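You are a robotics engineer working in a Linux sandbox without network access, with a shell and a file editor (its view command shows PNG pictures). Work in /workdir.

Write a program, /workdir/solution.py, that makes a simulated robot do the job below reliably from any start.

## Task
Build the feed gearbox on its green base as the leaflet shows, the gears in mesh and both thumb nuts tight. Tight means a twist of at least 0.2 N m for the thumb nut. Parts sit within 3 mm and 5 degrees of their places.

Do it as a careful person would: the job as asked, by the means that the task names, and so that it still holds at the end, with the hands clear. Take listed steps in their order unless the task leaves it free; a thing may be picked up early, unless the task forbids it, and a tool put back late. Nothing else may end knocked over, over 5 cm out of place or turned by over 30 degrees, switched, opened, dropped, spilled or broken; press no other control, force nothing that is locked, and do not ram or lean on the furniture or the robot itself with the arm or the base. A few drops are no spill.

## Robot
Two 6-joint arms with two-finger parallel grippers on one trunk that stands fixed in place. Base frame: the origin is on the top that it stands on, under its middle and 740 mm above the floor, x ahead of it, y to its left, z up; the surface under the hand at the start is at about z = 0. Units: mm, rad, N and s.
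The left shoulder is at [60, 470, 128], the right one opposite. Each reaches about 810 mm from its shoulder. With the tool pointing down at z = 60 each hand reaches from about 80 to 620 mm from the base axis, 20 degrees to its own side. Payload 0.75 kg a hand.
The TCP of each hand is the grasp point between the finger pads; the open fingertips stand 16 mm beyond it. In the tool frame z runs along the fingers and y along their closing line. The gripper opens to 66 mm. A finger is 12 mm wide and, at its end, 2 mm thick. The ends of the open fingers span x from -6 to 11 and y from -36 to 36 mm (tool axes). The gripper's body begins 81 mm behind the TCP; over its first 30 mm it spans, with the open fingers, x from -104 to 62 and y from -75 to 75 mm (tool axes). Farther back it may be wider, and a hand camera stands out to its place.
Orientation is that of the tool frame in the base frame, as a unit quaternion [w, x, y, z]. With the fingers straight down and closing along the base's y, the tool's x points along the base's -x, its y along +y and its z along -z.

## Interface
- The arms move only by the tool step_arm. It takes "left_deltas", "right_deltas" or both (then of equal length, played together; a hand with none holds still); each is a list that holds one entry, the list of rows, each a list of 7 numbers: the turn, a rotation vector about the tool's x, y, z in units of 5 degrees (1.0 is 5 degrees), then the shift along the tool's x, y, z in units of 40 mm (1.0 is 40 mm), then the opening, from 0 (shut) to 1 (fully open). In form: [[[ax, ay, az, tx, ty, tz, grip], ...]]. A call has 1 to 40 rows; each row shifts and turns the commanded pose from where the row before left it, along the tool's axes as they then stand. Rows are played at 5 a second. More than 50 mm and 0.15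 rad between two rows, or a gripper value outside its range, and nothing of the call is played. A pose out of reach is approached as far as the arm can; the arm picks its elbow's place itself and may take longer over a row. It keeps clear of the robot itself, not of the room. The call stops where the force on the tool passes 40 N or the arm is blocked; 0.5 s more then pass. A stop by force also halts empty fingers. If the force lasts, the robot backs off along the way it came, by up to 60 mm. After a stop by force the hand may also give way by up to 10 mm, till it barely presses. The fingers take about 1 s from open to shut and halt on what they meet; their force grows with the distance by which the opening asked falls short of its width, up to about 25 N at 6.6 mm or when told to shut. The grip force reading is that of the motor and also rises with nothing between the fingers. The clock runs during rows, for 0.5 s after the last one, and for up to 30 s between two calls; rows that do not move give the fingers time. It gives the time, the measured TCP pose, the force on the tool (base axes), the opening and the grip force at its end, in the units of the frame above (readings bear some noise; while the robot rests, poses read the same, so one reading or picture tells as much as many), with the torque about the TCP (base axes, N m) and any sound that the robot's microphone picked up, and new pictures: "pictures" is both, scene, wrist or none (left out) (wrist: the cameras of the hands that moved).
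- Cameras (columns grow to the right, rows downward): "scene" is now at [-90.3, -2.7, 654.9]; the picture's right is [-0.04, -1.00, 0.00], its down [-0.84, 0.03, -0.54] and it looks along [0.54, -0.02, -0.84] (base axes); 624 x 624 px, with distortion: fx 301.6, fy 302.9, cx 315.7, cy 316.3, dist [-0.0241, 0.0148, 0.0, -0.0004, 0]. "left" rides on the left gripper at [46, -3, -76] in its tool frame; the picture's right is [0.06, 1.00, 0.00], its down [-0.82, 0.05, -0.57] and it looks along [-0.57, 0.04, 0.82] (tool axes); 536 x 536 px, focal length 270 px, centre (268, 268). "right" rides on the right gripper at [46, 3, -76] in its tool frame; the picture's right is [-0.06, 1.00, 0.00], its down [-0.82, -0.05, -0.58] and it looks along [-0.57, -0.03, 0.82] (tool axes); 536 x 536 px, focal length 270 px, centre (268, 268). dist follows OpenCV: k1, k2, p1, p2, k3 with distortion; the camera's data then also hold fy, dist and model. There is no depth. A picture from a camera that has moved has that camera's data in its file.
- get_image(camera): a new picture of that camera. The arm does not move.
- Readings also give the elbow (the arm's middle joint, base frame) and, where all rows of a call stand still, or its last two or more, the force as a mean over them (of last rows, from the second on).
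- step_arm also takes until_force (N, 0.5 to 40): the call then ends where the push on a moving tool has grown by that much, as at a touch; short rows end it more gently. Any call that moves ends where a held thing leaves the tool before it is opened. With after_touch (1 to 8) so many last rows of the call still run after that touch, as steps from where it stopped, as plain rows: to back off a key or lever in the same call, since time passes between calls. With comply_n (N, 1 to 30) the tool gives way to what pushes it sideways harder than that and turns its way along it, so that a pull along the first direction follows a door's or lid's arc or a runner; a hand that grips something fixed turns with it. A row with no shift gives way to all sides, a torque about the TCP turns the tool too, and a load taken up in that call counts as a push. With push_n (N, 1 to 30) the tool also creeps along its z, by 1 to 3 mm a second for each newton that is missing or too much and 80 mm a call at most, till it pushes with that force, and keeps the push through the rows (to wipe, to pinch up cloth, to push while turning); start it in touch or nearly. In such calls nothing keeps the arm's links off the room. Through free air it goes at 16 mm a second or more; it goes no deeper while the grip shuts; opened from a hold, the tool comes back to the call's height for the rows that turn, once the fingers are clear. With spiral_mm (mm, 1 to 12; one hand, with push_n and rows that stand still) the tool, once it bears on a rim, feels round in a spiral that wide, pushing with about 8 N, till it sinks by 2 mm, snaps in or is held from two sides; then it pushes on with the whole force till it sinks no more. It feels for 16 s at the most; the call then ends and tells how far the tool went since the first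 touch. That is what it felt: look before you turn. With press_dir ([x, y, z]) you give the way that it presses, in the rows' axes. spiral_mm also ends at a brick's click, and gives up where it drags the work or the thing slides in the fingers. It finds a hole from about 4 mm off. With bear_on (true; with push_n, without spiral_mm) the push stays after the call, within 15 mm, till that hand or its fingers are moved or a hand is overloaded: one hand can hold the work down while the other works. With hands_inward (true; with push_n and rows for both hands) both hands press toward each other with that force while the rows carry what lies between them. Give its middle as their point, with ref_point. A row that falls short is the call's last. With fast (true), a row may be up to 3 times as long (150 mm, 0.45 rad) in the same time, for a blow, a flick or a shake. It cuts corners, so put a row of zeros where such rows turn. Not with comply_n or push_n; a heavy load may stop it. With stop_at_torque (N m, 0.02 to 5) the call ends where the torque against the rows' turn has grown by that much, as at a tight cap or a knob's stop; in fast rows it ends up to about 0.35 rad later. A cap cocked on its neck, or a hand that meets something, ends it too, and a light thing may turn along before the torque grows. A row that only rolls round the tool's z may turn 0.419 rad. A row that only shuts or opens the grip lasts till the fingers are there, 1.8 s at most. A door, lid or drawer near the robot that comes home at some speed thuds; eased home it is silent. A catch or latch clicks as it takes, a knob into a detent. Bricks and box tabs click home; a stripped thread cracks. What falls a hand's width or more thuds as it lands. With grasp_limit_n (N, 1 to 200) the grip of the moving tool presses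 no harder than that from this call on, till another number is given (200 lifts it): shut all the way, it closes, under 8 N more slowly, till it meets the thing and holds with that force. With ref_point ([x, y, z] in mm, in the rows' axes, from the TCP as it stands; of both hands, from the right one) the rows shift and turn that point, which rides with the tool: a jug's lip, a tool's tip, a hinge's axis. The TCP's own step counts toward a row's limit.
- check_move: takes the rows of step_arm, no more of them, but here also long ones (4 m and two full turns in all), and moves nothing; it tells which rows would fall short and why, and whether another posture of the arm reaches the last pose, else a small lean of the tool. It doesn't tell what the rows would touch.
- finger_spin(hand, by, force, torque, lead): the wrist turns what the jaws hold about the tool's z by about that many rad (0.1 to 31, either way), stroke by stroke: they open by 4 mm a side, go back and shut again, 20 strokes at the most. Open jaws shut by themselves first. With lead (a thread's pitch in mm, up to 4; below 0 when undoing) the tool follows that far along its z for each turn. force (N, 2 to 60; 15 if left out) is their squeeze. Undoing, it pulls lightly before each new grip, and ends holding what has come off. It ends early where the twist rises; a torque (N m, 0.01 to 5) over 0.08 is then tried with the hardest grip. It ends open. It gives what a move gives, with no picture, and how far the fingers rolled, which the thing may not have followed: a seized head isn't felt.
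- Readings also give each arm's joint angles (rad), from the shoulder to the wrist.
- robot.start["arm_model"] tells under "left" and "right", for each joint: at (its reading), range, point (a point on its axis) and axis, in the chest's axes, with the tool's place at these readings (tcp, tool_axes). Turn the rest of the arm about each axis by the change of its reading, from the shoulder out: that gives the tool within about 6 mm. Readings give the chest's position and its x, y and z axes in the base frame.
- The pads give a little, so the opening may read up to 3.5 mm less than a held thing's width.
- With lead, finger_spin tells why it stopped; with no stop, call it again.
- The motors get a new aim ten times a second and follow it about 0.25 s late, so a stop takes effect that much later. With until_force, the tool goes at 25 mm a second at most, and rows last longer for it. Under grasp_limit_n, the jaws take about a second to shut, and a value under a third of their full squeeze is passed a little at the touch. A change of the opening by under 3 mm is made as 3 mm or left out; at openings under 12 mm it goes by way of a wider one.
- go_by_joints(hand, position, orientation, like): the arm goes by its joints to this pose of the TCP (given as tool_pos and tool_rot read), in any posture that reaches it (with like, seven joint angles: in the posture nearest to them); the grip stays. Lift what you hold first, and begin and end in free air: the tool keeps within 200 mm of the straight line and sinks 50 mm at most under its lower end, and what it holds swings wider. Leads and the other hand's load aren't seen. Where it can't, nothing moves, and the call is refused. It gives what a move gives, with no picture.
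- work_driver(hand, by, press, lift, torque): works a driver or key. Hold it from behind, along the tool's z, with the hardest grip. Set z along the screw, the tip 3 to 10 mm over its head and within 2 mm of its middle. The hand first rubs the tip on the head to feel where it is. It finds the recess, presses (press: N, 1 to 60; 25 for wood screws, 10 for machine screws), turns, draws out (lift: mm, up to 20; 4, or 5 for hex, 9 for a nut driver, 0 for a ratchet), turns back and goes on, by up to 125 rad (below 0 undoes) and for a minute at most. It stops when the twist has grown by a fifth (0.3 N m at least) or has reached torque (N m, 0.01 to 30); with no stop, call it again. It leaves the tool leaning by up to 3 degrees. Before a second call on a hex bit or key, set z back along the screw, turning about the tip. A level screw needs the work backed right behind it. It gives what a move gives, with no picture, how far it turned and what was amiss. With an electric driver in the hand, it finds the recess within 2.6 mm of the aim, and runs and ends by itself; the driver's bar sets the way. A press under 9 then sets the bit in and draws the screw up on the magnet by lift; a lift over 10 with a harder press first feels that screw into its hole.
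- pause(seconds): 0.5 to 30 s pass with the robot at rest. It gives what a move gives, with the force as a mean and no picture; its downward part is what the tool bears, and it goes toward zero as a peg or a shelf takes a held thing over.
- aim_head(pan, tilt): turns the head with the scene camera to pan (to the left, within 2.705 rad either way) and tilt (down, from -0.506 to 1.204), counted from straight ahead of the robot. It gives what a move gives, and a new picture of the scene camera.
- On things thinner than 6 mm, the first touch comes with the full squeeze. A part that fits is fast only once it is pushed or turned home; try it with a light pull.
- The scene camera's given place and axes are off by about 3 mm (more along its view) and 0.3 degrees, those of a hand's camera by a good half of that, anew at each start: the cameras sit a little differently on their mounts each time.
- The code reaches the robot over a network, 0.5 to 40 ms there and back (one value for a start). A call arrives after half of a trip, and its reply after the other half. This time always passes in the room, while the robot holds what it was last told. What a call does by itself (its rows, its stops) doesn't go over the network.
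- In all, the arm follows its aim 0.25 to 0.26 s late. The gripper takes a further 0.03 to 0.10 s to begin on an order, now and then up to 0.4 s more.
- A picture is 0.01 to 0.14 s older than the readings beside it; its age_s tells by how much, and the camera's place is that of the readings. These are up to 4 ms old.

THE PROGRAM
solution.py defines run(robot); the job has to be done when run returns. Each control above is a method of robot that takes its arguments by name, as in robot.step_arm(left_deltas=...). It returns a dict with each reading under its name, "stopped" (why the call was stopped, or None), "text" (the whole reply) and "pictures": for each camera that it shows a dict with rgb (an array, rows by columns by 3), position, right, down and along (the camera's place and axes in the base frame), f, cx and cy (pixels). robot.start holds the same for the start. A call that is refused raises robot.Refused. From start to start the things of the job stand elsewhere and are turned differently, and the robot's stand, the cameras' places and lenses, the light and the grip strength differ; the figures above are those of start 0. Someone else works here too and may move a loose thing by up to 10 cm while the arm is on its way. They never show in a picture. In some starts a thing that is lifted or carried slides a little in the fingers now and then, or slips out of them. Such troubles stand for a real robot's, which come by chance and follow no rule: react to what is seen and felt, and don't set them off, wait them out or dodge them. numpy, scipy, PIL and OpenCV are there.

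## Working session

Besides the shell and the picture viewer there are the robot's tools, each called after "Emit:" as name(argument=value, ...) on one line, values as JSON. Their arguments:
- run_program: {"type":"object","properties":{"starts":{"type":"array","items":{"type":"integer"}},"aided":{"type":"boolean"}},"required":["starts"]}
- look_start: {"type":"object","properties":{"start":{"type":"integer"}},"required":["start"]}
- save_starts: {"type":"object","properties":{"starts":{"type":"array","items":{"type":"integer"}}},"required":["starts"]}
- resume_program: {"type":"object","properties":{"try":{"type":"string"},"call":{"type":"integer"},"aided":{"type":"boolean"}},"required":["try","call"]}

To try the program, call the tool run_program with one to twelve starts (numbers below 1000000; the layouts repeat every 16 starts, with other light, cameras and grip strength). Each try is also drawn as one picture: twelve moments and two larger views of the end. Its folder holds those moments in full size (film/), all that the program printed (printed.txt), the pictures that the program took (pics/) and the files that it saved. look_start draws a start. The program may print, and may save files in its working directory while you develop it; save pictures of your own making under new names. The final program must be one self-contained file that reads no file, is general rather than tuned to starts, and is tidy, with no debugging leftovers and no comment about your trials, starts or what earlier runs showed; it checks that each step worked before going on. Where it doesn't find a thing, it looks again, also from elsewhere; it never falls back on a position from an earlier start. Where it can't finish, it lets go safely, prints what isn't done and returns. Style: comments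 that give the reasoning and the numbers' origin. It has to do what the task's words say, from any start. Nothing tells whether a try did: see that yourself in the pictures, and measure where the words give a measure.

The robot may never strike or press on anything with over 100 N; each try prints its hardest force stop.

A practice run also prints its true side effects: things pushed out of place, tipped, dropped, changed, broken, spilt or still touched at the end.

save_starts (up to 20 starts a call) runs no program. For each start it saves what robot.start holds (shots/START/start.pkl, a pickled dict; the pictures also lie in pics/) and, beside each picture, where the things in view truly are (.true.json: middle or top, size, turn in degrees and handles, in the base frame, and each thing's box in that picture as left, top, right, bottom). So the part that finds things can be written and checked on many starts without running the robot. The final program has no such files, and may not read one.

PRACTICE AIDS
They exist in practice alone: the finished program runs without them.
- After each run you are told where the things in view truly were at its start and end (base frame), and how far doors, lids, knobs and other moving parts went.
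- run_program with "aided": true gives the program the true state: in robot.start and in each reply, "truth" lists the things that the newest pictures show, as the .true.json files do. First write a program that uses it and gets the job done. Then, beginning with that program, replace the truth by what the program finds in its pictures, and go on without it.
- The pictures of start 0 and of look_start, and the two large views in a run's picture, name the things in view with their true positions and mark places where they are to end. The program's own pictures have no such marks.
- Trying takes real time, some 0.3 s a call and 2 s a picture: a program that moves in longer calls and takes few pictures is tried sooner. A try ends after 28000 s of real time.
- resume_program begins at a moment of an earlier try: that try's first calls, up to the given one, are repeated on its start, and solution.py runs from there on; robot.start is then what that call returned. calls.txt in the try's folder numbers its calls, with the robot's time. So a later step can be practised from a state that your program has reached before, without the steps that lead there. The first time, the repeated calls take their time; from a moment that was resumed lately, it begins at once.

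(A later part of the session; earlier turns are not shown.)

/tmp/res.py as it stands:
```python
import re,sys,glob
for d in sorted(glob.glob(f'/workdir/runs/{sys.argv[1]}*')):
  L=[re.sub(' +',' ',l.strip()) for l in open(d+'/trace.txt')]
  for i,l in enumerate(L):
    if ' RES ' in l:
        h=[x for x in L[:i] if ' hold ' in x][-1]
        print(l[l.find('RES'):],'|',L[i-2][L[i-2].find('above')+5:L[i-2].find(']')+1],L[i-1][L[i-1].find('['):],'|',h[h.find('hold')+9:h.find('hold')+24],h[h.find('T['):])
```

```bash
cd /workdir && cat src/p9_handling.py
```

```text
# ======================================================================================
# Handling: finding a part, picking it up and setting it down.
# ======================================================================================

def in_clear_view(view, point):
    """Whether a hand camera shows all that lies within 30 mm of a point, from no more than 280 mm."""
    around = point + 30 * np.array([heading(angle) for angle in np.arange(8) * np.pi / 4] + [UP])
    return view.shows(view.project(around)).all() and np.linalg.norm(point - view.camera[:3, 3]) < 280


class Handler(Bench):
    def merit(self, arm, things, tools, gap, rise, least=0.0):
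        """The ease of these tool poses. Those within about 40 mm and 40 degrees of one that has failed come last."""
        return ease(arm, things, tools, gap, rise, least) - sum(
            15 * np.exp(-(((tools - failed) / [1, 1, 1, 40]) ** 2).sum((1, 2))) for failed in self.failed_grips)

    @contextlib.contextmanager
    def trying(self, tool):
        """Notes a tool pose as failed, unless what is tried with it runs through."""
        self.failed_grips.append(tool)
        yield
        self.failed_grips.pop()

    def plan(self, part, place, arms=None):
        """The best grip that takes the part to the place, as (merit, arm, tool pose at the part), or
        None. A part that has tumbled goes nowhere before it is stood up, so any level grip will do."""
        if part.tumbled:
            top = part.pose[:3, 2]
            yaws = np.arctan2(top[1], top[0]) + np.arange(24)[::1 if top[2] < -0.95 else 12] * np.pi / 12
            ends = [part.pose] + [part.pose @ END_FOR_END] * (part.kind == "shaft")
            tools = np.vstack([level_grips(part.kind, frame, yaws, TILTS) for frame in ends])
            if part.kind == "pinion":   # the fingers have to slant away from its wheel to close on the hub
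                tools = tools[tools[:, :3, 2] @ top < -0.2]
        else:
            grips = np.array([grip_pose(part.kind, yaw, tilt) for tilt in place.tilts for yaw in yaws_for(part.kind)])
            tools = part.pose @ grips
        best = None
        for arm in arms or self.arms:
            merit = self.merit(arm, self.things(), tools, taking_gap(part), LOOK_HEIGHT)
            if np.isfinite(merit.max()) and not part.tumbled:
                # At the place the part may be turned any way, so only the tilt has to be the same.
                give = self.merit(arm, self.things(part), place.pose @ grips, open_gap(part.kind, 4), place.rise, -1)
                merit += give.reshape(len(place.tilts), -1).max(1).repeat(len(yaws_for(part.kind)))
            # A hand that is already over the part should not turn far from where it has measured.
            if arms:
                merit -= 3 * np.linalg.norm(turn_vector(tools[:, :3, :3] @ arm.tool[:3, :3].T), axis=1)
            if np.isfinite(merit.max()) and (best is None or merit.max() > best[0]):
                best = merit.max(), arm, tools[merit.argmax()]
        return best

    def table_spots(self, part):
        """A grid of points on the table, and the room that the part would have round it at each."""
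        spots = np.array([[x, y, 0.0] for x in range(100, 501, 25) for y in range(-350, 351, 25)])
        room = np.min([thing.shape.distance(carry(inverse(thing.pose), spots + 5 * UP)) for thing in self.things(part)], 0)
        return spots, room - SHAPES[part.kind].corners()[:, 0].max()

    def free_spots(self, part, place):
        """Free places on the table from which a hand can take the part to the place, best first."""
        spots, room = self.table_spots(part)
        first, second = self.nearest_arm(part.middle), self.nearest_arm(place.pose[:3, 3])
        stretch = sum(np.maximum(np.linalg.norm(spots - arm.shoulder * [1, 1, 0], axis=1) - 520, 0) for arm in (first, second))
        detour = np.linalg.norm(spots - place.pose[:3, 3], axis=1)
        for k in np.argsort(0.3 * stretch + 0.03 * detour - np.minimum(room, 45))[:40]:
            spot = Place(part.kind, upright(spots[k], yaw_of(self.base.pose)))
            if room[k] > 18 and self.plan(Thing(part.kind, spot.pose), place):
                yield spot

    # ---------------------------------------------------------------- picking up

    def examine(self, view, part, reach):
        """Measures a loose part in a hand camera's picture and settles what it is and how it lies."""
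        others = self.near(part.middle, part)
        found = {kind: self.find_resting(view, part, kind, reach, others) for kind in part.kinds}
        kind = max(found, key=lambda name: evidence(found[name], found.values()))
        trace(f"examine {kind}", view, [(SHAPES[kind], found[kind].pose, others)], *[x for k, s in found.items() for x in (k, s.score, s.count)], found[kind].pose[:3, 3], lean_of(found[kind].pose) / DEG, truly(kind, found[kind].pose))
        if not convincing(kind, found[kind]) or found[kind].count < 25:
            return self.dismiss(part)
        self.forget(part)
        part.become(kind, found[kind].pose)
        self.note_loose(part)
        return True

    def find_resting(self, view, part, kind, reach, others):
        """A part of this kind about where the given one is thought to be, however it rests."""
        ways = [self.find_standing(view, part, kind, reach, others)]
        if kind in TUMBLES and (kind in self.fallen or part.tumbled or ways[0].score < 0.6):
            ways += self.find_tumbled(view, part, kind, reach, others)
            trace("ways", None, (), [(round(lean_of(w.pose) / DEG), round(w.score, 2), w.count) for w in ways])
        return likeliest(ways)

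    def levels_round(self, point, kind):
        """The heights of what lies under the rim of a part at this point, every 30 degrees."""
        radius = SHAPES[kind].corners()[:, 0].max()
        return [self.support(point + (radius + 6) * heading(angle)) for angle in np.arange(12) * np.pi / 6]

    def find_standing(self, view, part, kind, reach, others):
        """The part standing level or leaning on an edge. Each reading has to beat the plainest one
        by a margin, as more freedom always fits a little better."""
        shape, middle = SHAPES[kind], part.middle
        around = self.levels_round(middle, kind)
        level = part.pose[2, 3] if kind in ("shaft", "plate") and not part.tumbled else self.support(middle)
        heights = {level, *around} | ({SLOT_FLOOR} if kind == "shaft" and RACK_TOP in around else set())
        frames = {height: upright([*middle[:2], height], yaw_of(part.pose)) for height in heights}
        tries = [(0.05 * (height != level), sight(view, kind, frame, spread([10, 10, 0.8], [1, 1, 10]), reach, others))
                 for height, frame in frames.items()]
        if kind == "plate":
            tries.append((0.1, view.locate(shape, [upright([*middle[:2], REST_TOP / 2], yaw_of(part.pose))],
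                                           spread([10, 10, 6], 5), reach, others, (12, 9, 6, 4, 3, 2, 1.5, 1.5))))
        elif np.ptp(around) and kind != "shaft":
            # The rim rests on the lower level and the underside on the edge of the higher one.
            # The few edges of a small round part tell its lean much less surely than teeth do.
            downhill = sum((max(around) - height) * heading(k * np.pi / 6) for k, height in enumerate(around))
            for lean in np.array([12, 20, 30]) * DEG:
                frame = resting(kind, [*middle[:2], min(around)], lean, np.arctan2(downhill[1], downhill[0]))
                tries.append((0.06 if shape.teeth else 0.18,
                              sight(view, kind, frame, spread([10, 10, 2], [4, 4, 10]), reach, others)))
        return best_after_margins(tries)

    def find_tumbled(self, view, part, kind, reach, others):
        """The best sighting for each way in which the part can lie, on each level that is near."""
        middle, ways = part.middle, []
        # Where both ends are alike, half a turn of bearings is enough.
        step = (5 if len(TUMBLES[kind]) == 1 else 10) * DEG
        bearings = np.arctan2(part.pose[1, 2], part.pose[0, 2]) + np.arange(-18, 18) * step
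        sideways = view.hues if kind == "shaft" else view.tinted(COLOURS[kind]) if kind in COLOURS else view
        for lean, height in itertools.product(TUMBLES[kind], {self.support(middle), *self.levels_round(middle, kind)}):
            source, turns = (sideways, bearings) if lean < 180 else (view, [0])
            found = source.locate(OUTLINES[kind], [resting(kind, [*middle[:2], height], lean * DEG, b) for b in turns],
                                  spread([10, 10, 0.5], [0.7, 0.7, 10]), reach, others, (5, 4, 3, 2, 1.5, 1.5))
            # A part can't rest on a level that is not under it.
            found.score *= self.support(Thing(kind, found.pose).middle, 5) >= height
            ways.append(found)
        return ways

    def view_of(self, point):
        """A hand camera's picture of a point, from high enough to pass over any part, or None."""
        options = []
        for arm in self.arms:
            tools = np.array([aimed(arm, point, yaw * DEG, tilt * DEG, distance)
                              for yaw in range(0, 360, 30) for tilt in (0, 20) for distance in (205, 245)])
            merit = self.merit(arm, self.things(), tools, FULL_GAP, 0, 10) - 0.02 * tools[:, 2, 3]
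            options.append((merit.max(), arm, tools[merit.argmax()]))
        merit, arm, tool = max(options, key=lambda option: option[0])
        if np.isinf(merit):
            return None
        arm.opening = FULL_GAP
        with self.trying(tool):
            self.travel(arm, tool, pictures="wrist")
        return arm.look()

    def hunt(self, kind, guesses, enough=np.inf):
        """Looks for a part where these guesses put it, until one agrees well enough, and notes the
        likeliest find."""
        finds = []
        while guesses and all(find.score < enough for find in finds):
            view, first = self.view_of(guesses[0].middle), guesses[0]
            shown = [guess for guess in guesses if view and (guess is first or in_clear_view(view, guess.middle))]
            guesses = [guess for guess in guesses[1:] if guess not in shown]
            for guess in shown:
                known = [thing for thing in self.things() if kind not in thing.kinds or len(thing.kinds) == 1]
                others = self.near(guess.middle, *set(self.things()) - set(known))
                found = self.find_resting(view, guess, kind, 32, others)
                middle = Thing(kind, found.pose).middle
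                trace(f"hunt {kind}", view, [(SHAPES[kind], found.pose, others)], guess.middle, found.score, found.count, middle, lean_of(found.pose) / DEG, truly(kind, found.pose))
                # Only the rack holds a part inside itself.
                apart = clearance([thing for thing in known if thing.kind != "rack"], middle) > 3
                if convincing(kind, found) and found.count > 45 and apart and not self.was_dismissed(middle):
                    finds.append(found)
        if finds:
            self.note_loose(Thing(kind, likeliest(finds).pose))
        return bool(finds)

    def search(self, kind):
        """Goes over the whole table with the hand cameras, which see what is hidden from the head."""
        if kind == "plate":     # it is too long to be hidden
            return False
        points = [np.array([x, y, 0.0]) for x in range(30, 531, 50) for y in range(-450, 451, 50)]
        points.sort(key=lambda point: np.linalg.norm(point - self.fallen.get(kind, self.base.pose[:3, 3])))
        self.fallen.setdefault(kind, points[0])
        return self.hunt(kind, [Thing(kind, pose(point + self.support(point) * UP)) for point in points], 0.62)

    def pick_up(self, part, place):
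        """Takes the part in a grip that suits the place. Returns the arm, or None if the hand
        camera shows that the survey was wrong about the part."""
        _, arm, tool = self.plan(part, place)
        arm.opening = open_gap(part.kind, 7)
        with self.trying(tool):
            self.travel(arm, shifted(tool, LOOK_HEIGHT * UP), pictures="wrist")
        found = self.examine(arm.look(), part, 16)
        if not found:
            self.failed_grips.append(tool)      # glare may be to blame, so a later look is from elsewhere
        # A second look, from just over the part, has to bear out the one that the hand was aimed by.
        for _ in range(3):
            plan = found and part.kind == place.kind and self.plan(part, place, [arm])
            if not plan:
                break
            planned, tool, arm.opening = part.pose, plan[2], taking_gap(part)
            change = change_between(arm.tool, tool)
            if np.linalg.norm(change[3:]) > 20 * DEG or np.hypot(*change[:2]) > 25:
                with self.trying(tool):
                    self.travel(arm, shifted(tool, LOOK_HEIGHT * UP))
            arm.follow(arm.line(shifted(tool, 24 * UP), 10), pictures="wrist")
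            found = self.examine(arm.look(), part, 5)
            if found and np.linalg.norm((part.pose - planned)[:3, 3]) < 6 and part.pose[:3, 2] @ planned[:3, 2] > 0.96:
                seen = part.pose if part.kind == "plate" else turned_like(part.pose, planned)
                with self.trying(tool):
                    self.close_on(arm, part, seen @ inverse(planned) @ tool)
                self.forget(part)
                arm.lift(LOOK_HEIGHT, pictures="wrist")
                self.check_hold(arm, arm.look())
                return arm
            arm.lift(LOOK_HEIGHT - 24)
        return None

    def close_on(self, arm, part, tool):
        """Lowers the open fingers round the part, to this tool pose, and closes them."""
        arm.come_down(tool, (8, 0), within=1.1)
        if np.linalg.norm(arm.miss(tool)[:3]) > 4:
            raise Trouble(f"the {arm.side} hand did not get down to the {part.kind}")
        arm.grip(0)
        trace("closed", None, (), arm.gap, arm.miss(tool)[:3])
        # The pads give a little, so the opening reads up to 3.5 mm less than the width.
        if not -4 < arm.gap - GRIPS[part.kind][0] < 2:
            raise Trouble(f"the fingers closed to {arm.gap} mm, which is not the {part.kind}'s width")
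        arm.part, arm.hold = part, inverse(arm.tool) @ part.pose
        arm.hold[1, 3] -= carry(arm.hold, GRIPS[part.kind][1] * UP)[1]    # closing has centred it
        arm.first_hold = arm.hold

    def pushes(self, part, place, length):
        """The ways to push a part so far that it can then be gripped, as (merit, arm, tool pose behind it, shift)."""
        start, others = part.pose, self.things(part)
        corners = carry(start, part.shape.corners())
        axes = np.array([hand_axes(yaw, tilt) for yaw in np.arange(12) * np.pi / 6 for tilt in TILTS[:3]])
        for way in map(heading, np.arange(24) * np.pi / 12):
            rubs = clearance(others, corners + 5 * UP + np.linspace(0, length, 8)[:, None, None] * way).min(1)
            part.pose = shifted(start, length * way)
            free = rubs.min() > min(rubs[0], 0) - 2 and self.plan(part, place)
            part.pose = start
            if not free:
                continue
            behind = corners.mean(0) + (((corners - corners.mean(0)) @ way).min() - 12) * way
            tools = np.array([pose([*behind[:2], corners[:, 2].min() + 4] - a @ TIP, a) for a in axes])
            ends = np.array([shifted(tool, (length + 8) * way) for tool in tools])
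            for arm in self.arms:
                merit = self.merit(arm, self.things(), tools, 0, LOOK_HEIGHT, -2) + self.merit(arm, others, ends, 0, LOOK_HEIGHT, -2)
                if np.isfinite(merit.max()):
                    # Along its axis a lying part slides, across it it would roll away.
                    yield merit.max() + 3 * rubs.min() + 10 * abs(way @ start[:3, 2]), arm, tools[merit.argmax()], (length + 8) * way

    def nudge(self, part, place):
        """Pushes a part that no grip can get at out onto the open table, with the shut fingertips."""
        options = first_of(filter(None, (list(self.pushes(part, place, length)) for length in (35, 65, 100))),
                           "no hand can get at it")
        _, arm, tool, shift = max(options, key=lambda option: option[0])
        trace("nudge", None, (), arm.side, tool[:3, 3], shift)
        arm.opening = 0
        with self.trying(tool):
            self.travel(arm, shifted(tool, LOOK_HEIGHT * UP))
            arm.come_down(tool, (24, 8, 0), within=1.5)
            self.forget(part)
            part.pose = shifted(part.pose, shift)
            arm.lost = part, part.middle
            arm.follow(arm.line(shifted(tool, shift), 4))
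        arm.lift(LOOK_HEIGHT)
        arm.opening = FULL_GAP

    def forget(self, part):
        """Takes a part off all the lists of what lies about."""
        rack = self.large.get("rack")
        self.slots = [(kind, place) for kind, place in self.slots
                      if not rack or kind != part.kind or np.linalg.norm(carry(rack.pose, place) - part.pose[:3, 3]) > 10]
        self.large = {kind: thing for kind, thing in self.large.items() if thing is not part}
        self.loose, self.identified = ([thing for thing in things if thing is not part]
                                       for things in (self.loose, self.identified))

    def dismiss(self, part):
        """Notes that there is no part where one was thought to be."""
        self.forget(part)
        self.dismissed.append(part.middle)
        return False

    def note_loose(self, part):
        """Notes a part that has been seen from close by, in place of whatever was guessed to be there."""
        for thing in list(self.loose):
            if part.shape.distance(carry(inverse(part.pose), [thing.middle]))[0] < 6:
                self.forget(thing)
        if part.kind == "plate":
            self.large["plate"] = part
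        else:
            self.loose.append(part)
            self.identified.append(part)

    def check_hold(self, arm, view):
        """Measures where the part sits in the fingers. As a rule it is where it was taken. It can
        also sink between the pads or swivel, but such a reading has to fit clearly better."""
        shape = (OUTLINES if arm.part.tumbled else SHAPES)[arm.part.kind]
        axes, taken = arm.tool[:3, :3], arm.tool @ arm.first_hold
        pinch = carry(arm.tool, pinch_point(arm.part.kind))
        others, reaches = self.near(pinch), (5, 3, 2, 1.5, 1.5)
        found = steady = view.fit(shape, arm.tool @ arm.hold, spread([1, 0.4, 0.8], [0.6, 0.8, 2], axes),
                                  others, taken, pinch, reaches)
        sunk = clearest(view.fit(shape, shifted(taken, -drop * UP), spread([0.6, 0.6, 5], [0.8, 0.8, 2]),
                                 others, None, pinch, reaches) for drop in (2, 5, 8, 12, 16))
        if sunk.score > steady.score + 0.025 and (taken - sunk.pose)[2, 3] > 2.3:
            found = sunk
        if found.score < 0.6:
            starts = [changed(taken, np.r_[axes @ [x, 0, z], axes[:, 1] * swivel * DEG], pinch)
                      for x, z, swivel in itertools.product((-4, 0, 4), (0, 5), (-14, 0, 14))]
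            swivelled = clearest(view.fit(shape, start, spread([3, 0.4, 3], [1.5, 8, 4], axes),
                                          others, None, pinch, (8, *reaches)) for start in starts)
            if swivelled.score > found.score + 0.15:
                found = swivelled
        trace(f"hold {arm.part.kind}", view, [(shape, found.pose, others)], steady.score, found.score, "SLID" * (found is not steady), change_between(arm.first_hold, inverse(arm.tool) @ found.pose, pinch_point(arm.part.kind)) * [1, 1, 1, 57, 57, 57], arm.gap, truly(arm.part.kind, found.pose))
        if found.score < 0.3:
            raise Trouble(f"the {arm.part.kind} can't be made out in the fingers")
        arm.hold = inverse(arm.tool) @ found.pose
        if found is not steady:
            arm.first_hold = arm.hold

    # ---------------------------------------------------------------- setting down

    def best_yaw(self, arm, place, yaws):
        """The most convenient of these yaws for the held part at the place, or None if none will do."""
        tools = spun(place.pose, yaws) @ inverse(arm.hold)
        merit = self.merit(arm, self.things(), tools, open_gap(place.kind, 4), place.rise, -2.5)
        return yaws[merit.argmax()] if np.isfinite(merit.max()) else None

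    def bring(self, arm, place, yaws):
        """Carries the part over its place, turned by one of these yaws, which it returns."""
        yaw = self.best_yaw(arm, place, yaws)
        if yaw is None:
            raise Trouble("the hand can't set it down in this grip")
        tool = place.pose @ upright([0, 0, 0], yaw) @ inverse(arm.hold)
        self.travel(arm, shifted(tool, place.rise * UP), pictures="wrist")
        return yaw

    def set_aside(self, arm, place):
        """Puts the part on the table. The soft arm presses with about 2 N for the last 5 mm."""
        goal = place.pose @ upright([0, 0, 0], self.bring(arm, place, yaws_for(place.kind)))
        with contextlib.suppress(Trouble):      # it has to be put down however it is held
            self.check_hold(arm, arm.look())
        arm.follow(arm.line(shifted(goal, 6 * UP) @ inverse(arm.hold), 8))
        arm.follow(arm.line(shifted(goal, -5 * UP) @ inverse(arm.hold), 2), rest=2)
        part, arm.part = arm.part, None
        part.pose = shifted(goal, ((arm.tool @ arm.hold) - goal)[:3, 3] * [1, 1, 0])
        trace("set aside", None, (), (arm.tool @ arm.hold)[:3, 3], goal[:3, 3], lean_of(goal) / DEG, np.arccos(-arm.tool[2, 2]) / DEG)
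        self.note_loose(part)
        arm.grip(open_gap(part.kind, 4))
        arm.lift(LOOK_HEIGHT)

    def turning_place(self, arm):
        """The free spot and the yaw at which the hand can best swing its part upright: (spot, yaw,
        the tilts that it can have there with the part lying, and with the part standing)."""
        kind, forward = arm.part.kind, arm.hold[0, 2] < 0
        spots, room = self.table_spots(arm.part)
        # The wrist has most play at a middle reach.
        promise = np.minimum(room, 70) - 0.2 * np.abs(np.linalg.norm(spots - arm.shoulder, axis=1) - 430)
        options = []
        for _ in range(8):
            spot = spots[promise.argmax()]
            promise[np.linalg.norm(spots - spot, axis=1) < 55] = -np.inf
            for yaw in np.arange(12) * np.pi / 6:
                merits = [self.merit(arm, self.things(), level_grips(kind, resting(kind, spot, lean, yaw), [yaw], SWINGS),
                                     open_gap(kind, 4), 30) for lean in (np.pi / 2, 0)]
                # The hand comes upright, and can't swing through a posture that it can't have.
                stretches = [ndimage.label(np.isfinite(merit))[0] for merit in merits]
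                lying, standing = (SWINGS[(stretch > 0) & (stretch == stretch[SWINGS == 0])] for stretch in stretches)
                if len(lying) and len(standing):
                    sweep = standing[-1] - lying[0] if forward else lying[-1] - standing[0]
                    worth = min(sweep / DEG, 90) + np.mean(merits, where=np.isfinite(merits))
                    options.append((worth, spot, yaw, lying, standing))
            if options and max(option[0] for option in options) > 95:
                break
        if not options:
            raise Trouble("there is no room to stand it up")
        return max(options, key=lambda option: option[0])[1:]

    def stand_up(self, arm):
        """Stands the tumbled part that the hand holds on the table. The hand swings through 80
        degrees or so before its body meets the table, so it lays the part down, swings back and
        takes it again. The fingers stay round it meanwhile, as it would roll away."""
        part, kind = arm.part, arm.part.kind
        if kind == "shaft" and carry(inverse(arm.hold), pinch_point(kind))[2] < 34:
            arm.hold = arm.first_hold = arm.hold @ END_FOR_END      # the end that is held becomes its top
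        spot, yaw, lying, standing = self.turning_place(arm)
        # Let go so far from a position of rest, a part falls into it.
        slack, clear = (4 if kind == "shaft" else 20) * DEG, (GRIPS[kind][1] + 25) * UP
        self.travel(arm, pose(spot + clear + 30 * UP, hand_axes(yaw)), pictures="wrist")
        for _ in range(4):
            self.check_hold(arm, arm.look())
            # In a given grip, the part's lean and the hand's tilt add up to this angle.
            total = np.arctan2(-arm.hold[0, 2], -arm.hold[2, 2])
            for lean in np.array([0, *sorted(TUMBLES[kind], key=lambda angle: angle != 90)]) * DEG * np.sign(total):
                tilt = np.clip(total - lean, *(lying if lean else standing)[[0, -1]])
                if abs(total - lean - tilt) < slack:
                    break
            over = pose(spot + clear, hand_axes(yaw, tilt))
            corners = carry(over @ arm.hold, part.shape.corners())
            down = shifted(over, spot - [*corners.mean(0)[:2], corners[:, 2].min()])
            arm.follow(arm.line(over, 14))
            arm.come_down(shifted(down, 5 * UP), (0,), within=2)
            arm.follow(arm.line(shifted(down, -2 * UP), 2), rest=2)
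            arm.part, part.pose = None, resting(kind, [*Thing(kind, arm.tool @ arm.hold).middle[:2], 0], lean, yaw)
            trace("laid", None, (), total / DEG, lean / DEG, tilt / DEG, lying[[0, -1]] / DEG, standing[[0, -1]] / DEG, spot, yaw, arm.miss(down)[:3], truly(kind, part.pose))
            self.note_loose(part)
            arm.grip(open_gap(kind, 4))
            if not lean:
                break
            # It swings back no farther than the next stroke needs: tilted pads grip with a corner only.
            side, (rest, tilts) = np.sign(lean), (np.pi / 2, lying) if abs(lean) > 2 else (0, standing)
            back = [side * np.clip((side * tilts).max() + slack / 2 + rest - abs(lean), (side * lying).min(), 0)]
            arm.follow(arm.line(shifted(level_grips(kind, part.pose, [yaw], back)[0], 3 * UP), 14), pictures="wrist")
            seen = likeliest(self.find_tumbled(arm.look(), part, kind, 6, self.near(part.middle, part)))
            trace("caged", arm.look(), [(OUTLINES[kind], seen.pose)], seen.score, lean_of(seen.pose) / DEG, truly(kind, seen.pose))
            if seen.score < 0.4 or abs(seen.pose[:3, 2] @ arm.tool[:3, 1]) > 0.3:
                break
            part.pose = seen.pose
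            self.close_on(arm, part, level_grips(kind, part.pose, [yaw], back)[0])
            self.forget(part)
            arm.lift(clear[2] - arm.tool[2, 3], pictures="wrist")
        if not arm.part:
            arm.follow(arm.line(arm.tool @ pose([0, 0, -25]), 8))
            arm.lift(LOOK_HEIGHT)
```

```bash
cd /workdir && cat src/p5_room.py src/p8_grips.py; cat dev/nutlab.py; cat dev/mkres.sh; cat dev/sumry.sh; cat dev/full.py; cat dev/build.py
```

```text
# ======================================================================================
# The room that the hands move in: what stands where, and routes that keep clear of it.
# ======================================================================================

# The least height of the TCP on a detour and its greatest distance from the shoulder, in mm.
DETOURS = [(0, 900), (120, 900), (160, 900), (160, 520), (210, 450), (210, 330), (280, 330)]
# How far a detour's ends are moved ahead and toward the shoulder, to get round the head's pole.
SIDESTEPS = [(0, 0), (50, 0), (0, 60), (110, 0), (60, 60)]


class Thing:
    def __init__(self, kind, frame, kinds=None):
        self.become(kind, frame, kinds)

    def become(self, kind, frame, kinds=None):
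        self.kind, self.pose, self.shape = kind, frame, SHAPES[kind]
        self.kinds = kinds or (kind,)       # what it may be, as long as no hand camera has seen it
        self.size = np.linalg.norm(self.shape.corners(), axis=1).max()

    @property
    def middle(self):
        return carry(self.pose, self.shape.corners()[:, 2].max() / 2 * UP)

    @property
    def tumbled(self):
        return lean_of(self.pose) > 38 * DEG


def clearance(things, points):
    """Distance of each point from the nearest thing or the table, up to 40 mm."""
    flat = points.reshape(-1, 3)
    nearest = np.minimum(flat[:, 2], 40.0)
    for thing in things:
        close = ((flat - thing.pose[:3, 3]) ** 2).sum(1) < (thing.size + 40) ** 2
        if close.any():
            nearest[close] = np.minimum(nearest[close], thing.shape.distance(carry(inverse(thing.pose), flat[close])))
    return nearest.reshape(points.shape[:-1])


def room_for_hand(things, tools, gap, load=None):
    """The least room to spare (mm) for the hand, and the points of its load, at each tool pose."""
    points, needs = hand_points(gap)
    if load is not None:
        points, needs = np.vstack([points, load]), np.r_[needs, np.ones(len(load))]
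    points, guarded = (part @ tools[..., :3, :3].swapaxes(-1, -2) + tools[..., None, :3, 3] for part in (points, GUARDED))
    rooms = [np.linalg.norm(guarded[..., :2] - foot.pose[:2, 3], axis=-1) - GUARD_RADIUS for foot in things if foot.kind == "foot"]
    return np.concatenate([clearance(things, points) - needs, *rooms], -1).min(-1)


def within_reach(arm, tools):
    """Readings for these true poses, and whether they keep off the joints' limits, the
    stretched elbow and the straight wrist, where the arm can't be steered."""
    angles, reached = arm.angles_for(tools)
    inside = ((angles > arm.limits[0] + 0.15) & (angles < arm.limits[1] - 0.15)).all(-1)
    return angles, reached & inside & (angles[..., 2] > 0.45) & (angles[..., 4] > 0.3)


def route(arm, things, goal):
    """Readings that lead to the goal's: straight across if that is clear by 15 mm (or by what
    the ends have), else by way of points higher up, nearer to the shoulder or farther from the pole."""
    both = np.array([arm.angles, goal])
    ends, gap = arm.true_tool(both), max(arm.gap, arm.opening)
    load = carry(arm.hold, arm.part.shape.corners()) if arm.part else None
    spare = room_for_hand(things, ends, gap, load)
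    best = np.inf, None
    for (ahead, inward), (height, farthest) in itertools.product(SIDESTEPS, DETOURS):
        vias = ends.copy()
        vias[:, 0, 3] += ahead
        outward = (vias[:, :3, 3] - arm.shoulder) * [1, 1, 0]
        reach = np.linalg.norm(outward, axis=1, keepdims=True)
        vias[:, :3, 3] -= unit(outward) * np.maximum(reach - farthest, inward * (reach > 280))
        vias[:, 2, 3] = np.maximum(vias[:, 2, 3], height)
        (first, last), reached = arm.angles_for(vias, both)
        if not reached.all():
            continue
        legs = [leg for leg in [(arm.angles, first), (first, last), (last, goal)] if np.abs(leg[1] - leg[0]).max() > 3e-3]
        path = np.vstack([arm.arc(*leg) for leg in legs] or [goal])
        tools = arm.true_tool(np.vstack([path, (path + np.vstack([arm.angles, path[:-1]])) / 2]))
        away = np.linalg.norm(tools[:, None, :3, 3] - ends[:, :3, 3], axis=2)
        lack = (np.minimum((spare + 0.2 * away).min(1) - 2, 15) - room_for_hand(things, tools, gap, load)).max()
        best = min(best, (lack, path), key=lambda option: option[0])
        if lack <= 0:
            break
    if best[0] > 8:
        raise Trouble(f"the {arm.side} hand has no clear way")
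    return best[1]


class Trouble(Exception):
    """Something that a step could not overcome."""


def first_of(options, complaint):
    for option in options:
        return option
    raise Trouble(complaint)


# ======================================================================================
# Grips: how the fingers stand to a part, chosen to suit both where it lies and where it goes.
# ======================================================================================

# Width between the pads, and the height on the part's axis of the pinch, which lies 6 mm
# above the fingertips. Each height keeps the tips about 3 mm over what lies below them.
GRIPS = {"shaft": (12, 50), "double gear": (31.5, 21.5), "pinion": (20, 22), "collar": (19, 9.5),
         "output gear": (55.5, 9), "plate": (36, 8.5), "bush": (23, 17.5), "nut": (27, 12.5)}
TILTS = np.array([0, 10, -10, 20, -20, 30, -30, 40, -40]) * DEG
SWINGS = np.arange(-60, 66, 5) * DEG    # the tilts at which a hand may turn a fallen part over
LOOK_HEIGHT = 50.0      # from so far above its grip the hand camera sees a part clear of the fingers


def pinch_point(kind):
    """The pads' middle lies 1.5 mm off the tool's axis, but a nut has to turn about that axis."""
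    return np.array([0.0 if kind == "nut" else 1.5, 0.0, 10.0])


def grip_pose(kind, yaw, tilt):
    """The tool's pose in the part's frame."""
    axes = hand_axes(yaw, tilt)
    lowest_corner = 6 * np.cos(tilt) + 5 * abs(np.sin(tilt))
    return pose((GRIPS[kind][1] + max(lowest_corner - 6, 0)) * UP - axes @ pinch_point(kind), axes)


def yaws_for(kind):
    """The hand's yaws in the part's frame. On teeth, each pad bridges a gap and rests on two."""
    count, first = {"plate": (2, 0), "double gear": (14, 0), "output gear": (26, 0.5)}.get(kind, (24, 0))
    return (np.arange(count) + first) * 2 * np.pi / count


def level_grips(kind, frame, yaws, tilts):
    """Tool poses whose closing line is level, however the part lies, with the fingertips 2 mm or
    more over what it rests on."""
    axes = np.array([hand_axes(yaw, tilt) for tilt in tilts for yaw in yaws])
    tools = np.array([pose(carry(frame, (GRIPS[kind][1] - 2) * UP) - a @ pinch_point(kind), a) for a in axes])
    tips = (tools[:, 2] @ [[-2, 7], [0, 0], [16, 16], [1, 1]]).min(1)
    tools[:, 2, 3] += np.maximum(carry(frame, SHAPES[kind].corners())[:, 2].min() + 2 - tips, 0)
    return tools


def open_gap(kind, side_room):
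    return min(GRIPS[kind][0] + 2 * side_room, FULL_GAP)


def taking_gap(part):
    """A part that has fallen often lies close to something else; only the pinion's wheel needs more room."""
    return open_gap(part.kind, 7 if not part.tumbled else 9 if part.kind == "pinion" else 4)


def ease(arm, things, tools, gap, rise, least=0.0):
    """How well the arm can work at each tool pose and up to `rise` mm above it: the room to spare
    up to 8 mm, less a charge for a leaning hand and awkward joints; minus infinity where it can't."""
    column = np.repeat(tools[:, None], 4, 1)
    column[..., 2, 3] += np.linspace(0, rise, 4)
    value = np.full(len(tools), -np.inf)
    tilt, slant = np.arccos(np.clip(-tools[:, 2, 2], -1, 1)), np.abs(tools[:, 2, 1])
    good = (tilt < 75 * DEG) & (slant < 0.4)
    if good.any():
        angles, reached = within_reach(arm, column[good][:, [0, -1]])
        angles = angles[reached.all(1)]
        good[good] = reached.all(1)
    if good.any():
        room = room_for_hand(things, column[good], gap)
        awkward = (0.4 * np.abs(angles[..., 5]) + 4 * np.maximum(np.abs(angles[..., 5]) - 2.3, 0)
                   + np.abs(angles[..., 3]) + 8 * np.maximum(np.abs(angles[..., 2] - 1.55) - 0.75, 0)).max(1)
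        # The room under the fingertips is small by design, so it only has to be there.
        merit = 4 * np.minimum(room[:, 0], 1.5) + np.minimum(room[:, 1:].min(1), 8)
        value[good] = np.where(room.min(1) > least, merit - awkward - 3 * tilt[good] - 30 * slant[good], -np.inf)
    return value


class Place:
    """Where a part is to be set down, on the table or in the frame of the base, and how far
    above that it first meets the rim or the tip that guides it."""

    def __init__(self, kind, frame, base=None, depth=0.0):
        self.kind, self.frame, self.base, self.depth = kind, frame, base, depth
        self.rise = depth + 24      # the height from which the hand looks before it comes down
        self.tilts = TILTS[:1] if kind == "nut" and base else TILTS     # a nut is turned by rolling the wrist

    @property
    def pose(self):
        return self.base.pose @ self.frame if self.base else self.frame


def turned_like(frame, other):
    """The frame, turned about its own axis to the other's yaw."""
    return pose(frame[:3, 3], swing(other[:3, 2], frame[:3, 2]) @ other[:3, :3])


def is_hole(view, point):
    """Seen from above, a hole has the edges of a shaft's top. But it is darker than what lies
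    round it and no bluer, whereas steel reads at least a quarter bluer than the rack or the table."""
    middle, around = (np.median(view.sample(view.rgb, view.project([point + radius * heading(k) for k in range(12)])), 0)
                      for radius in (2, 12))
    red, _, blue = np.log((middle + 6) / (around + 6))
    return blue < -0.4 and blue - red < 0.1


def convincing(kind, sighting):
    """Clutter agrees by up to 0.3 with a level ring of teeth or an outline of the right colour, by
    0.45 with plain circles, and by more once these may lean."""
    lean = lean_of(sighting.pose) / DEG
    if lean < 10:
        return sighting.score > (0.36 if SHAPES[kind].teeth else 0.47)
    return sighting.score > (0.42 if kind in COLOURS and 60 < lean < 150 else 0.55)


def sight(view, kind, expected, doubt, reach, others):
    """Finds a part within `reach` mm of its expected pose, whichever way its teeth stand."""
    shape = SHAPES[kind]
    yaws = np.arange(4) * np.pi / 2 / shape.teeth if shape.teeth else (0.0,)
    found = view.locate(shape, spun(expected, yaws), doubt, reach, others)
    if kind == "shaft" and is_hole(view, carry(found.pose, 68 * UP)):
        found.score = 0.0
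    if kind == "double gear":
        # The large wheel fits after every tooth, but the small one only after half a turn.
        turned = spun(found.pose, np.arange(13) * np.pi / 13)
        best = max(turned, key=lambda frame: view.agreement(frame, *view.visible_edges(shape, frame, others)))
        found = view.fit(shape, best, doubt, others, turned_like(expected, best), best[:3, 3], (2, 1.5, 1.5))
    return found
for f in('lib','aid','tr'): exec(open(f'/workdir/dev/{f}.py').read())
def setup(robot,ck):
    robot=Spy(robot);b,arm,place,nut=load_state(ck,robot)
    for a in b.arms: a.note(robot.start);a.slack=np.zeros(6);a.guess_command()
    return robot,b,arm,place,nut
def nut_yaw(robot,arm,place):
    for cam in (arm.side,'scene'):
        r=robot.get_image(camera=cam)
        L=[t for t in truth_list(r) if t['name']=='thumb nut' and np.linalg.norm(np.array(t['centre'][:2])-place.pose[:2,3])<20]
        if L: return L[0]['yaw'],L[0]['centre']
def log(*a): open('log.txt','a').write(' '.join(f'{v:.2f}' if isinstance(v,(float,np.floating)) else str(v) for v in a)+'\n')
def row(tag,robot,arm,place):
    T=arm.tool;y,c=nut_yaw(robot,arm,place)
    log(tag,'nut',float(y),'tool',yaw_of(T)/DEG,'tq',arm.reply[arm.side+'_wrist_torque'][2],'gap',arm.gap,'off',T[:3,:3].T@(place.pose[:3,3]+12.5*UP-carry(T,[0,0,10])),'F',T[:3,:3].T@arm.reply[arm.side+'_wrist_force'],arm.reply[arm.side+'_grip_force'])
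#!/bin/bash
# mkres.sh RUN CKFILE DROP UPTO
(echo "CK='/workdir/runs/$1/ck/$2.pkl';DROP=${3:-0};UPTO=${4:-13}"; cat /workdir/dev/res.py) > /workdir/solution.py
#!/bin/bash
# one summary per try
for d in /workdir/runs/$1*; do echo "== $(basename $d) $(grep -c DONE $d/trace.txt) $(tail -1 $d/calls.txt | cut -d' ' -f1-2)"; grep -a "TROUBLE\|SLID\|MISSED\|LEDGE\|JAMMED\|HIGH\|FAILED\|Error\|Trouble:" $d/trace.txt | sed 's/  */ /g' | cut -c1-${2:-150} | head -${3:-8}; done
for f in('lib','aid','tr'): exec(open(f'/workdir/dev/{f}.py').read())
run0=run
def run(robot):
    try: run0(Spy(robot))
    except Exception:
        import traceback;trace('EXC',None,(),traceback.format_exc()[-700:])
"""Concatenates src/p*.py without the development traces."""
import glob,re,sys,ast
text=''.join(open(f).read() for f in sorted(glob.glob('/workdir/src/p*.py')))
tree=ast.parse(text);lines=text.split('\n');drop=set()
for n in ast.walk(tree):
    if isinstance(n,ast.Expr) and isinstance(n.value,ast.Call) and getattr(n.value.func,'id','').startswith('trace'):
        drop|=set(range(n.lineno-1,n.end_lineno))
out='\n'.join(l for k,l in enumerate(lines) if k not in drop and not l.endswith('# trace'))
ast.parse(out);assert 'trace' not in out and 'truly(' not in out
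open(sys.argv[1] if len(sys.argv)>1 else '/workdir/final.py','w').write(out)
print(len(out.split('\n')),'lines; longest',max(map(len,out.split('\n'))))
```

```bash
cd /workdir && for d in runs/029_start5[6-9] runs/029_start6[0345]; do echo == $d; grep -a "twist\|nut seen" $d/trace.txt | awk '/twist/{printf "%s ", $0; n=1; next} {if(n){print ""; print "   " $0}; n=0}' | sed 's/  */ /g; s/[0-9]* *twist//g; s/\[[^]]*\]//g' | cut -c1-260 | head -12; done; cat runs/034*/log.txt | cut -c1-150 | tail -14
```

```text
== runs/029_start56
248 c 0.17  27.00 249 c 0.20  27.00 250 c 0.11  27.00 251 c 0.11  27.00 252 c 0.03  26.60 253 c 0.05  26.20 254 c 0.17  26.20 255 c 0.17  26.20 256 c 0.23  26.20 257 c 0.27  26.20 258 c 0.23  26.20 
 260 c330 nut seen 0.70  0.25 T tilt 0
304 c 0.21  26.20 305 c 0.22  26.20 306 c 0.20  26.20 307 c 0.26  26.20 308 c 0.36  26.20 
 310 c408 nut seen 0.69  0.31 T tilt 0
== runs/029_start57
253 c 0.18  26.20 254 c 0.23  26.50 255 c 0.24  26.50 256 c 0.16  26.70 257 c 0.18  26.90 258 c 0.07  26.70 
 260 c354 nut seen 0.71  0.23 T tilt 0
261 c 0.04  27.10 262 c 0.02  26.90 263 c -0.03  26.70 264 c -0.06  26.50 
 266 c365 nut seen 0.70  0.03 T tilt 0
268 c 0.20  26.20 269 c 0.25  26.50 270 c 0.32  26.50 271 c 0.28  26.70 
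 273 c373 nut seen 0.70  0.30 T tilt 0
317 c 0.14  26.20 318 c 0.20  26.20 319 c 0.25  26.20 320 c 0.30  26.50 321 c 0.25  26.50 
 323 c456 nut seen 0.67  0.28 T tilt 0
== runs/029_start58
239 c 0.21  26.40 240 c 0.22  26.60 241 c 0.18  26.80 242 c 0.17  26.80 243 c 0.04  26.80 
 245 c319 nut seen 0.70  0.21 T tilt 0
246 c 0.09  27.20 247 c 0.07  27.20 248 c 0.03  26.80 249 c 0.00  26.40 
 251 c330 nut seen 0.69  0.08 T tilt 0
253 c 0.21  26.40 254 c 0.21  26.40 255 c 0.21  26.60 256 c 0.17  26.80 257 c 0.20  26.80 258 c 0.16  27.00 
 260 c341 nut seen 0.67  0.21 T tilt 0
261 c -0.15  27.20 262 c 0.04  26.80 263 c 0.01  26.60 
 265 c349 nut seen 0.69  0.02 T tilt 0
267 c 0.24  26.40 268 c 0.26  26.80 269 c 0.24  26.80 
 271 c358 nut seen 0.68  0.25 T tilt 0
315 c 0.21  26.40 316 c 0.24  26.60 317 c 0.29  26.60 318 c 0.23  26.80 
 320 c430 nut seen 0.63  0.27 T tilt 0
== runs/029_start59
283 c 0.21  26.50 284 c 0.20  26.50 285 c 0.26  26.50 286 c 0.30  26.70 287 c 0.26  26.70 
 289 c367 nut seen 0.64  0.28 T tilt 0
333 c 0.32  26.50 334 c 0.23  26.70 
 336 c443 nut seen 0.65  0.27 T tilt 0
== runs/029_start60
251 c 0.16  26.20 252 c 0.22  26.60 253 c 0.30  26.60 254 c 0.20  26.60 
 256 c367 nut seen 0.58  0.26 T tilt 0
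300 c 0.24  26.60 301 c 0.25  26.60 302 c 0.19  26.90 
 304 c442 nut seen 0.62  0.24 T tilt 0
== runs/029_start63
240 c 0.27  26.20 241 c 0.31  26.20 242 c 0.29  26.20 
 244 c324 nut seen 0.63  0.30 T tilt 0
288 c 0.27  26.50 289 c 0.28  26.50 290 c 0.38  26.50 
 292 c400 nut seen 0.62  0.33 T tilt 0
== runs/029_start64
238 c 0.17  26.20 239 c 0.33  26.20 240 c 0.39  26.20 
 242 c322 nut seen 0.69  0.36 T tilt 0
298 c 0.24  26.90 299 c 0.27  26.90 300 c 0.28  26.90 301 c 0.26  26.90 
 303 c420 nut seen 0.73  0.28 T tilt 0
== runs/029_start65
247 c 0.22  26.30 248 c 0.27  26.30 249 c 0.28  26.30 250 c 0.30  26.30 
 252 c336 nut seen 0.67  0.29 T tilt 0
296 c 0.29  26.30 297 c 0.25  26.30 
 299 c407 nut seen 0.60  0.27 T tilt 0
0.08 None
fw nut -50.00 tool -110.17 tq 0.14 gap 26.40 off [-1.07 -0.2   2.04] F [13.27  1.31 -0.09] 19.70
bk nut 87.00 tool 26.97 tq -0.14 gap 26.40 off [-0.84  0.05  2.61] F [ 5.19 -5.33  2.48] 20.10
stopped in row 33 (right hand): the torque grew by the amount asked; the commanded pose is now the measured one
seat nut -92.00 tool -153.64 tq -0.22 gap 26.40 off [-0.5   0.    2.05] F [-1.41  1.52 -0.83] 19.80
0 nut -93.00 tool -153.89 tq 0.19 gap 26.40 off [-0.5   0.    2.05] F [0.09 0.72 0.4 ] 19.80
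1 nut -95.00 tool -155.75 tq 0.29 gap 26.40 off [-0.5   0.01  2.05] F [-3.04  2.89 -1.36] 19.50
2 nut -96.00 tool -157.62 tq 0.29 gap 26.40 off [-0.5   0.02  2.05] F [-2.37  1.06 -1.44] 19.90
3 nut -97.00 tool -159.24 tq 0.30 gap 26.40 off [-0.59  0.01  2.05] F [-1.68  1.61 -0.23] 19.80
[0.23, 0.24, 0.2, 0.19, 0.17, 0.19, 0.18, 0.19]
4 nut -98.00 tool -160.77 tq 0.26 gap 26.40 off [-0.59  0.02  2.05] F [-2.39  2.64 -1.55] 19.30
5 nut -99.00 tool -162.39 tq 0.35 gap 26.40 off [-0.71  0.    2.03] F [-2.02  1.77 -0.54] 20.10
6 nut -99.00 tool -164.12 tq 0.32 gap 26.60 off [-0.77  0.01  1.95] F [-2.75  1.69 -1.75] 20.40
7 nut -100.00 tool -165.95 tq 0.32 gap 26.60 off [-1.16 -0.07  2.05] F [-2.11  2.25 -0.24] 20.40
```

```bash
cd /workdir && cat src/p7_bench.py; sed -n 1,30p src/p1_geometry.py; cat dev/res.py
```

```text
# ======================================================================================
# The bench: both arms, and all that is known about the things on the table.
# ======================================================================================

class Bench:
    def __init__(self, robot):
        self.robot = robot
        self.arms = [Arm(robot, "left"), Arm(robot, "right")]
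        self.robot_parts = [Thing("pole", pose())] + [Thing("foot", pose(arm.shoulder * [1, 1, 0])) for arm in self.arms]
        self.large = {}         # base, leaflet, rack, board, the plate and its rest
        self.loose = []         # small parts that are not built in
        self.fitted = []        # parts on the base
        self.slots = list(SLOTS)    # places in the rack that no hand camera has looked at yet
        self.identified = []    # loose parts that a hand camera has seen
        self.dismissed = []     # spots at which it saw none
        self.suspects = []      # where a part that has fallen may be
        self.fallen = {}        # the kinds of which one has fallen, and where
        self.failed_grips = []
        self.chart = None
        self.place = None       # where the part that is being worked on belongs

    @property
    def base(self):
        return self.large["base"]

    def things(self, *without):
        everything = self.robot_parts + list(self.large.values()) + self.loose + self.fitted
        return [thing for thing in everything if thing not in without]

    def near(self, point, *without):
        """The things about a point that may hide edges, as (shape, pose)."""
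        return [(thing.shape, thing.pose) for thing in self.things(*without, *self.robot_parts)
                if np.linalg.norm(thing.pose[:3, 3] - point) < max(140, 60 + thing.size)]

    def nearest_arm(self, point):
        return min(self.arms, key=lambda arm: np.linalg.norm(arm.shoulder - point))

    def travel(self, arm, target, **options):
        """Takes a hand to a true pose. The arms share the middle of the table, so only one is out at a time."""
        self.park(next(other for other in self.arms if other is not arm))
        self.sweep(arm, target, **options)

    def sweep(self, arm, target, **options):
        goal, reached = arm.angles_for(target)
        if not reached:
            raise Trouble(f"the {arm.side} hand can't reach its goal")
        arm.follow(route(arm, self.things(), goal), **options)

    def park(self, arm):
        """Folds the arm ahead of its own foot, clear of the other arm and the head camera's view."""
        berth, here = (pose(arm.shoulder * [1, 1, 0] + 230 * heading(bearing) + 215 * UP, hand_axes(bearing))
                       for bearing in (0.0, arm.bearing(arm.tool[:3, 3])))
        if np.linalg.norm(arm.tool[:3, 3] - berth[:3, 3]) > 60:
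            # Before the first survey nothing is known, so the hand draws in before it swings.
            for target in [berth] if self.large else [here, berth]:
                self.sweep(arm, target)

    # ---------------------------------------------------------------- the survey

    def survey(self, pan=0.0, tilt=1.0):
        """Looks over the whole table and renews what is known about everything not built in."""
        for arm in self.arms:
            self.park(arm)
        chart = Chart(View(self.robot.aim_head(pan=pan, tilt=tilt)["pictures"]["scene"]))
        for thing in self.robot_parts:
            chart.strike(thing)
        for arm in self.arms:
            if arm.lost:
                self.suspect(chart, *arm.lost)
            arm.lost = None
        self.chart = chart
        taken = [part.kind for part in self.fitted + [arm.part for arm in self.arms] if part]
        for kind in ("leaflet", "base", "plate"):
            if kind not in taken:
                self.renew(chart, kind)
            if kind in self.large:
                chart.strike(self.large[kind])
        if "plate" in self.large and "rest" not in self.large:
            self.large["rest"] = Thing("rest", self.large["plate"].pose @ pose([0, 0, -REST_TOP]))
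        bare = chart.free.copy()
        for kind in ("board", "rack"):
            self.renew(chart, kind)
            if kind in self.large:
                chart.strike(self.large[kind])
        chart.free = bare
        rack = self.large.get("rack")
        self.loose = self.identified + [Thing(kind, rack.pose @ pose(place)) for kind, place in self.slots if rack]
        for thing in self.loose + self.fitted:
            chart.strike(thing)
        spotted = [self.interpret(chart, kinds, cell) for kinds, cell in chart.find_small()]
        self.loose += [thing for thing in spotted if not self.was_dismissed(thing.middle)]

    def survey_afresh(self):
        self.dismissed = []
        self.survey()

    def was_dismissed(self, point):
        return any(np.linalg.norm(point - spot) < 12 for spot in self.dismissed)

    def suspect(self, chart, part, point):
        """Lists where a part may have come to rest that slipped out at this point: where it was
        taken from, wherever the table has changed since, and under the point."""
        changed_spots = [self.interpret(chart, (part.kind,), cell) for cell in chart.changes(self.chart)]
        self.suspects = [part] + [thing for thing in changed_spots if np.linalg.norm(thing.middle - part.middle) > 20
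                                  and np.linalg.norm((thing.middle - point)[:2]) < 250][:4]
        self.suspects.append(Thing(part.kind, pose([*point[:2], self.support(point)])))
        self.fallen[part.kind] = point * [1, 1, 0]
        trace("suspects", None, (), [t.pose[:3, 3].astype(int).tolist() for t in self.suspects])

    def renew(self, chart, kind):
        """Keeps a large thing's pose while its edges are still there, else searches for it."""
        known = self.large.get(kind)
        hiding = [(thing.shape, thing.pose) for thing in self.fitted]
        if known:
            check = chart.measure(kind, known.pose, hiding)
            if check.score > 0.6 * known.score:
                if np.linalg.norm((check.pose - known.pose)[:2, 3]) > 6:
                    self.move(known, check.pose)
                return
        rough = chart.find_large(kind)
        if rough is None:
            return
        sighting = chart.measure(kind, rough)
        either = spun(sighting.pose, [0, np.pi])
        # The base's yellow label and the rack's brass bushes tell which way round they stand.
        marks = {"base": LABEL, "rack": [place for name, place in SLOTS if name == "bush"]}.get(kind)
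        if known or marks is None:
            frame = min(either, key=lambda f: abs(wrap(yaw_of(f) - yaw_of(known.pose if known else rough))))
        else:
            frame = max(either, key=lambda f: chart.yellowest(carry(f, marks)))
        if not known:
            self.large[kind] = Thing(kind, frame)
            self.large[kind].score = sighting.score
        elif sighting.score > check.score + 0.1:
            self.move(known, frame)

    def move(self, thing, frame):
        """Notes a thing's new pose. The base is not fixed to the table; what is built on it goes along."""
        change = frame @ inverse(thing.pose)
        for moved in [thing] + self.fitted * (thing.kind == "base"):
            moved.pose = change @ moved.pose
            moved.pose[:3, :3] = square_axes(moved.pose[:3, :3])

    def interpret(self, chart, kinds, cell):
        """The thing that a spot of the chart stands for. No part's visible middle is over 15 mm high."""
        middle = min(SHAPES[kinds[0]].corners()[:, 2].max() * 0.6, 15)
        level = self.support(chart.raised(cell, middle + 5), 8)
        return Thing(kinds[0], pose(chart.raised(cell, level + middle) - middle * UP), kinds)

    def support(self, point, margin=0.0):
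        """The height of what a small part at this point would stand on."""
        for kind, top in [("base", BASE_TOP), ("rack", RACK_TOP), ("rest", REST_TOP), ("board", BOARD_TOP)]:
            if kind in self.large:
                thing = self.large[kind]
                if thing.shape.distance(carry(inverse(thing.pose), [[point[0], point[1], top / 2]]))[0] < margin:
                    return top
        return 0.0

    # ---------------------------------------------------------------- calibration

    def calibrate(self, arm, wanted=6):
        """The readings are off by degrees, mostly through the joints' zeros. Pictures of the
        base from postures as unlike as possible tell those errors; the fingers tell the mount's."""
        centre = carry(self.base.pose, [0, 0, BASE_TOP])
        mounts, taken = [], []
        for _ in range(2 * wanted):
            # The first pictures are taken from afar, where the errors can't make the hand touch.
            far = len(arm.sightings) < 2
            tools = np.array([aimed(arm, centre, arm.bearing(centre) + yaw * DEG, tilt * DEG, distance)
                              for yaw in range(-120, 121, 15) for tilt in (-15, 0, 15, 30)
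                              for distance in ([320, 360] if far else [230, 270])])
            angles, good = within_reach(arm, tools)
            good &= room_for_hand(self.things(), tools, FULL_GAP) > (30 if far else 20)
            # The fingers hide least of the base where it lies across the picture.
            merit = np.abs(tools[:, :3, 1] @ self.base.pose[:3, 0]) * (2 if far else 0.3)
            if taken:
                merit += np.linalg.norm((angles[:, None] - taken) * [1, 2, 2, 1, 1, 0.5], axis=2).min(1)
            choice = np.where(good, merit, -1).argmax()
            if not good[choice]:
                break
            self.travel(arm, tools[choice], pictures="wrist")
            taken.append(angles[choice])
            view = arm.look()
            change, score = arm.check_mount(view)
            mounts += [change] if score > 0.5 else []
            starts = [self.base.pose, Chart(view).find_large("base")]
            sighting = clearest(view.fit(self.base.shape, upright(start[:3, 3] + lift * UP, self.base_yaw(start)),
                                         spread(40, 8), reaches=(12, 9, 6, 4, 3, 2, 1.5, 1.5))
                                for start in starts if start is not None for lift in (-12, 0, 12))
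            trace(f"calibrate {arm.side}", view, [(self.base.shape, sighting.pose)], sighting.score,
                  change_between(self.base.pose, sighting.pose) * [1, 1, 1, 57, 57, 57], change[:3], score)
            if sighting.score > 0.55:
                arm.learn(view, sighting, self.base.pose, spread(0.1, 0.02))
            if len(arm.sightings) == wanted:
                break
        if len(arm.sightings) < 3 or not mounts:
            raise Trouble(f"the {arm.side} hand's camera could not make out the base")
        arm.set_mount(np.median(mounts, 0))
        self.park(arm)

    def base_yaw(self, frame):
        return yaw_of(self.base.pose) + wrap(yaw_of(frame) - yaw_of(self.base.pose), np.pi)


def aimed(arm, point, yaw, tilt, distance):
    """A tool pose whose camera sees the point at this distance, in the strip of its picture
    that the fingers leave free, which lies 12 degrees from the tool's axis."""
    axes = hand_axes(yaw, tilt)
    return pose(point - axes @ (arm.mount[:3, 3] + distance * np.array([-np.sin(0.21), 0, np.cos(0.21)])), axes)
import contextlib
import copy
import functools
import itertools

import cv2
import numpy as np
from scipy import ndimage
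from scipy.optimize import least_squares
from scipy.spatial.transform import Rotation

# ======================================================================================
# Poses: 4 x 4 matrices in mm. A small change is six numbers: shift, then rotation vector.
# ======================================================================================

DEG = np.pi / 180
UP = np.array([0.0, 0.0, 1.0])


def turn(vector):
    return cv2.Rodrigues(np.asarray(vector, float))[0]


def turn_vector(matrix):
    return Rotation.from_matrix(matrix).as_rotvec()


def pose(position=(0, 0, 0), axes=None):
    result = np.eye(4)
    result[:3, 3] = position
exec(open('/workdir/dev/drop.py').read().split('def run(')[0])
def run(robot):
    robot=Spy(robot);b,*rest=load_state(CK,robot);CALLS[0]=int(os.path.basename(CK)[:3])
    b.__class__=Dropper if DROP else Builder
    if not hasattr(b,'rng'): b.rng=np.random.default_rng(1)
    try:
        if rest:
            place=rest[0];place.tilts=TILTS[:1] if place.kind=='nut' else TILTS
            b.release(place);b.fit_part(place)
        if UPTO>len(b.fitted):
            del STEPS[UPTO:];b.build();trace("DONE");b.withdraw()
    except Exception:
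        import traceback;trace('EXC',None,(),traceback.format_exc()[-700:])
```

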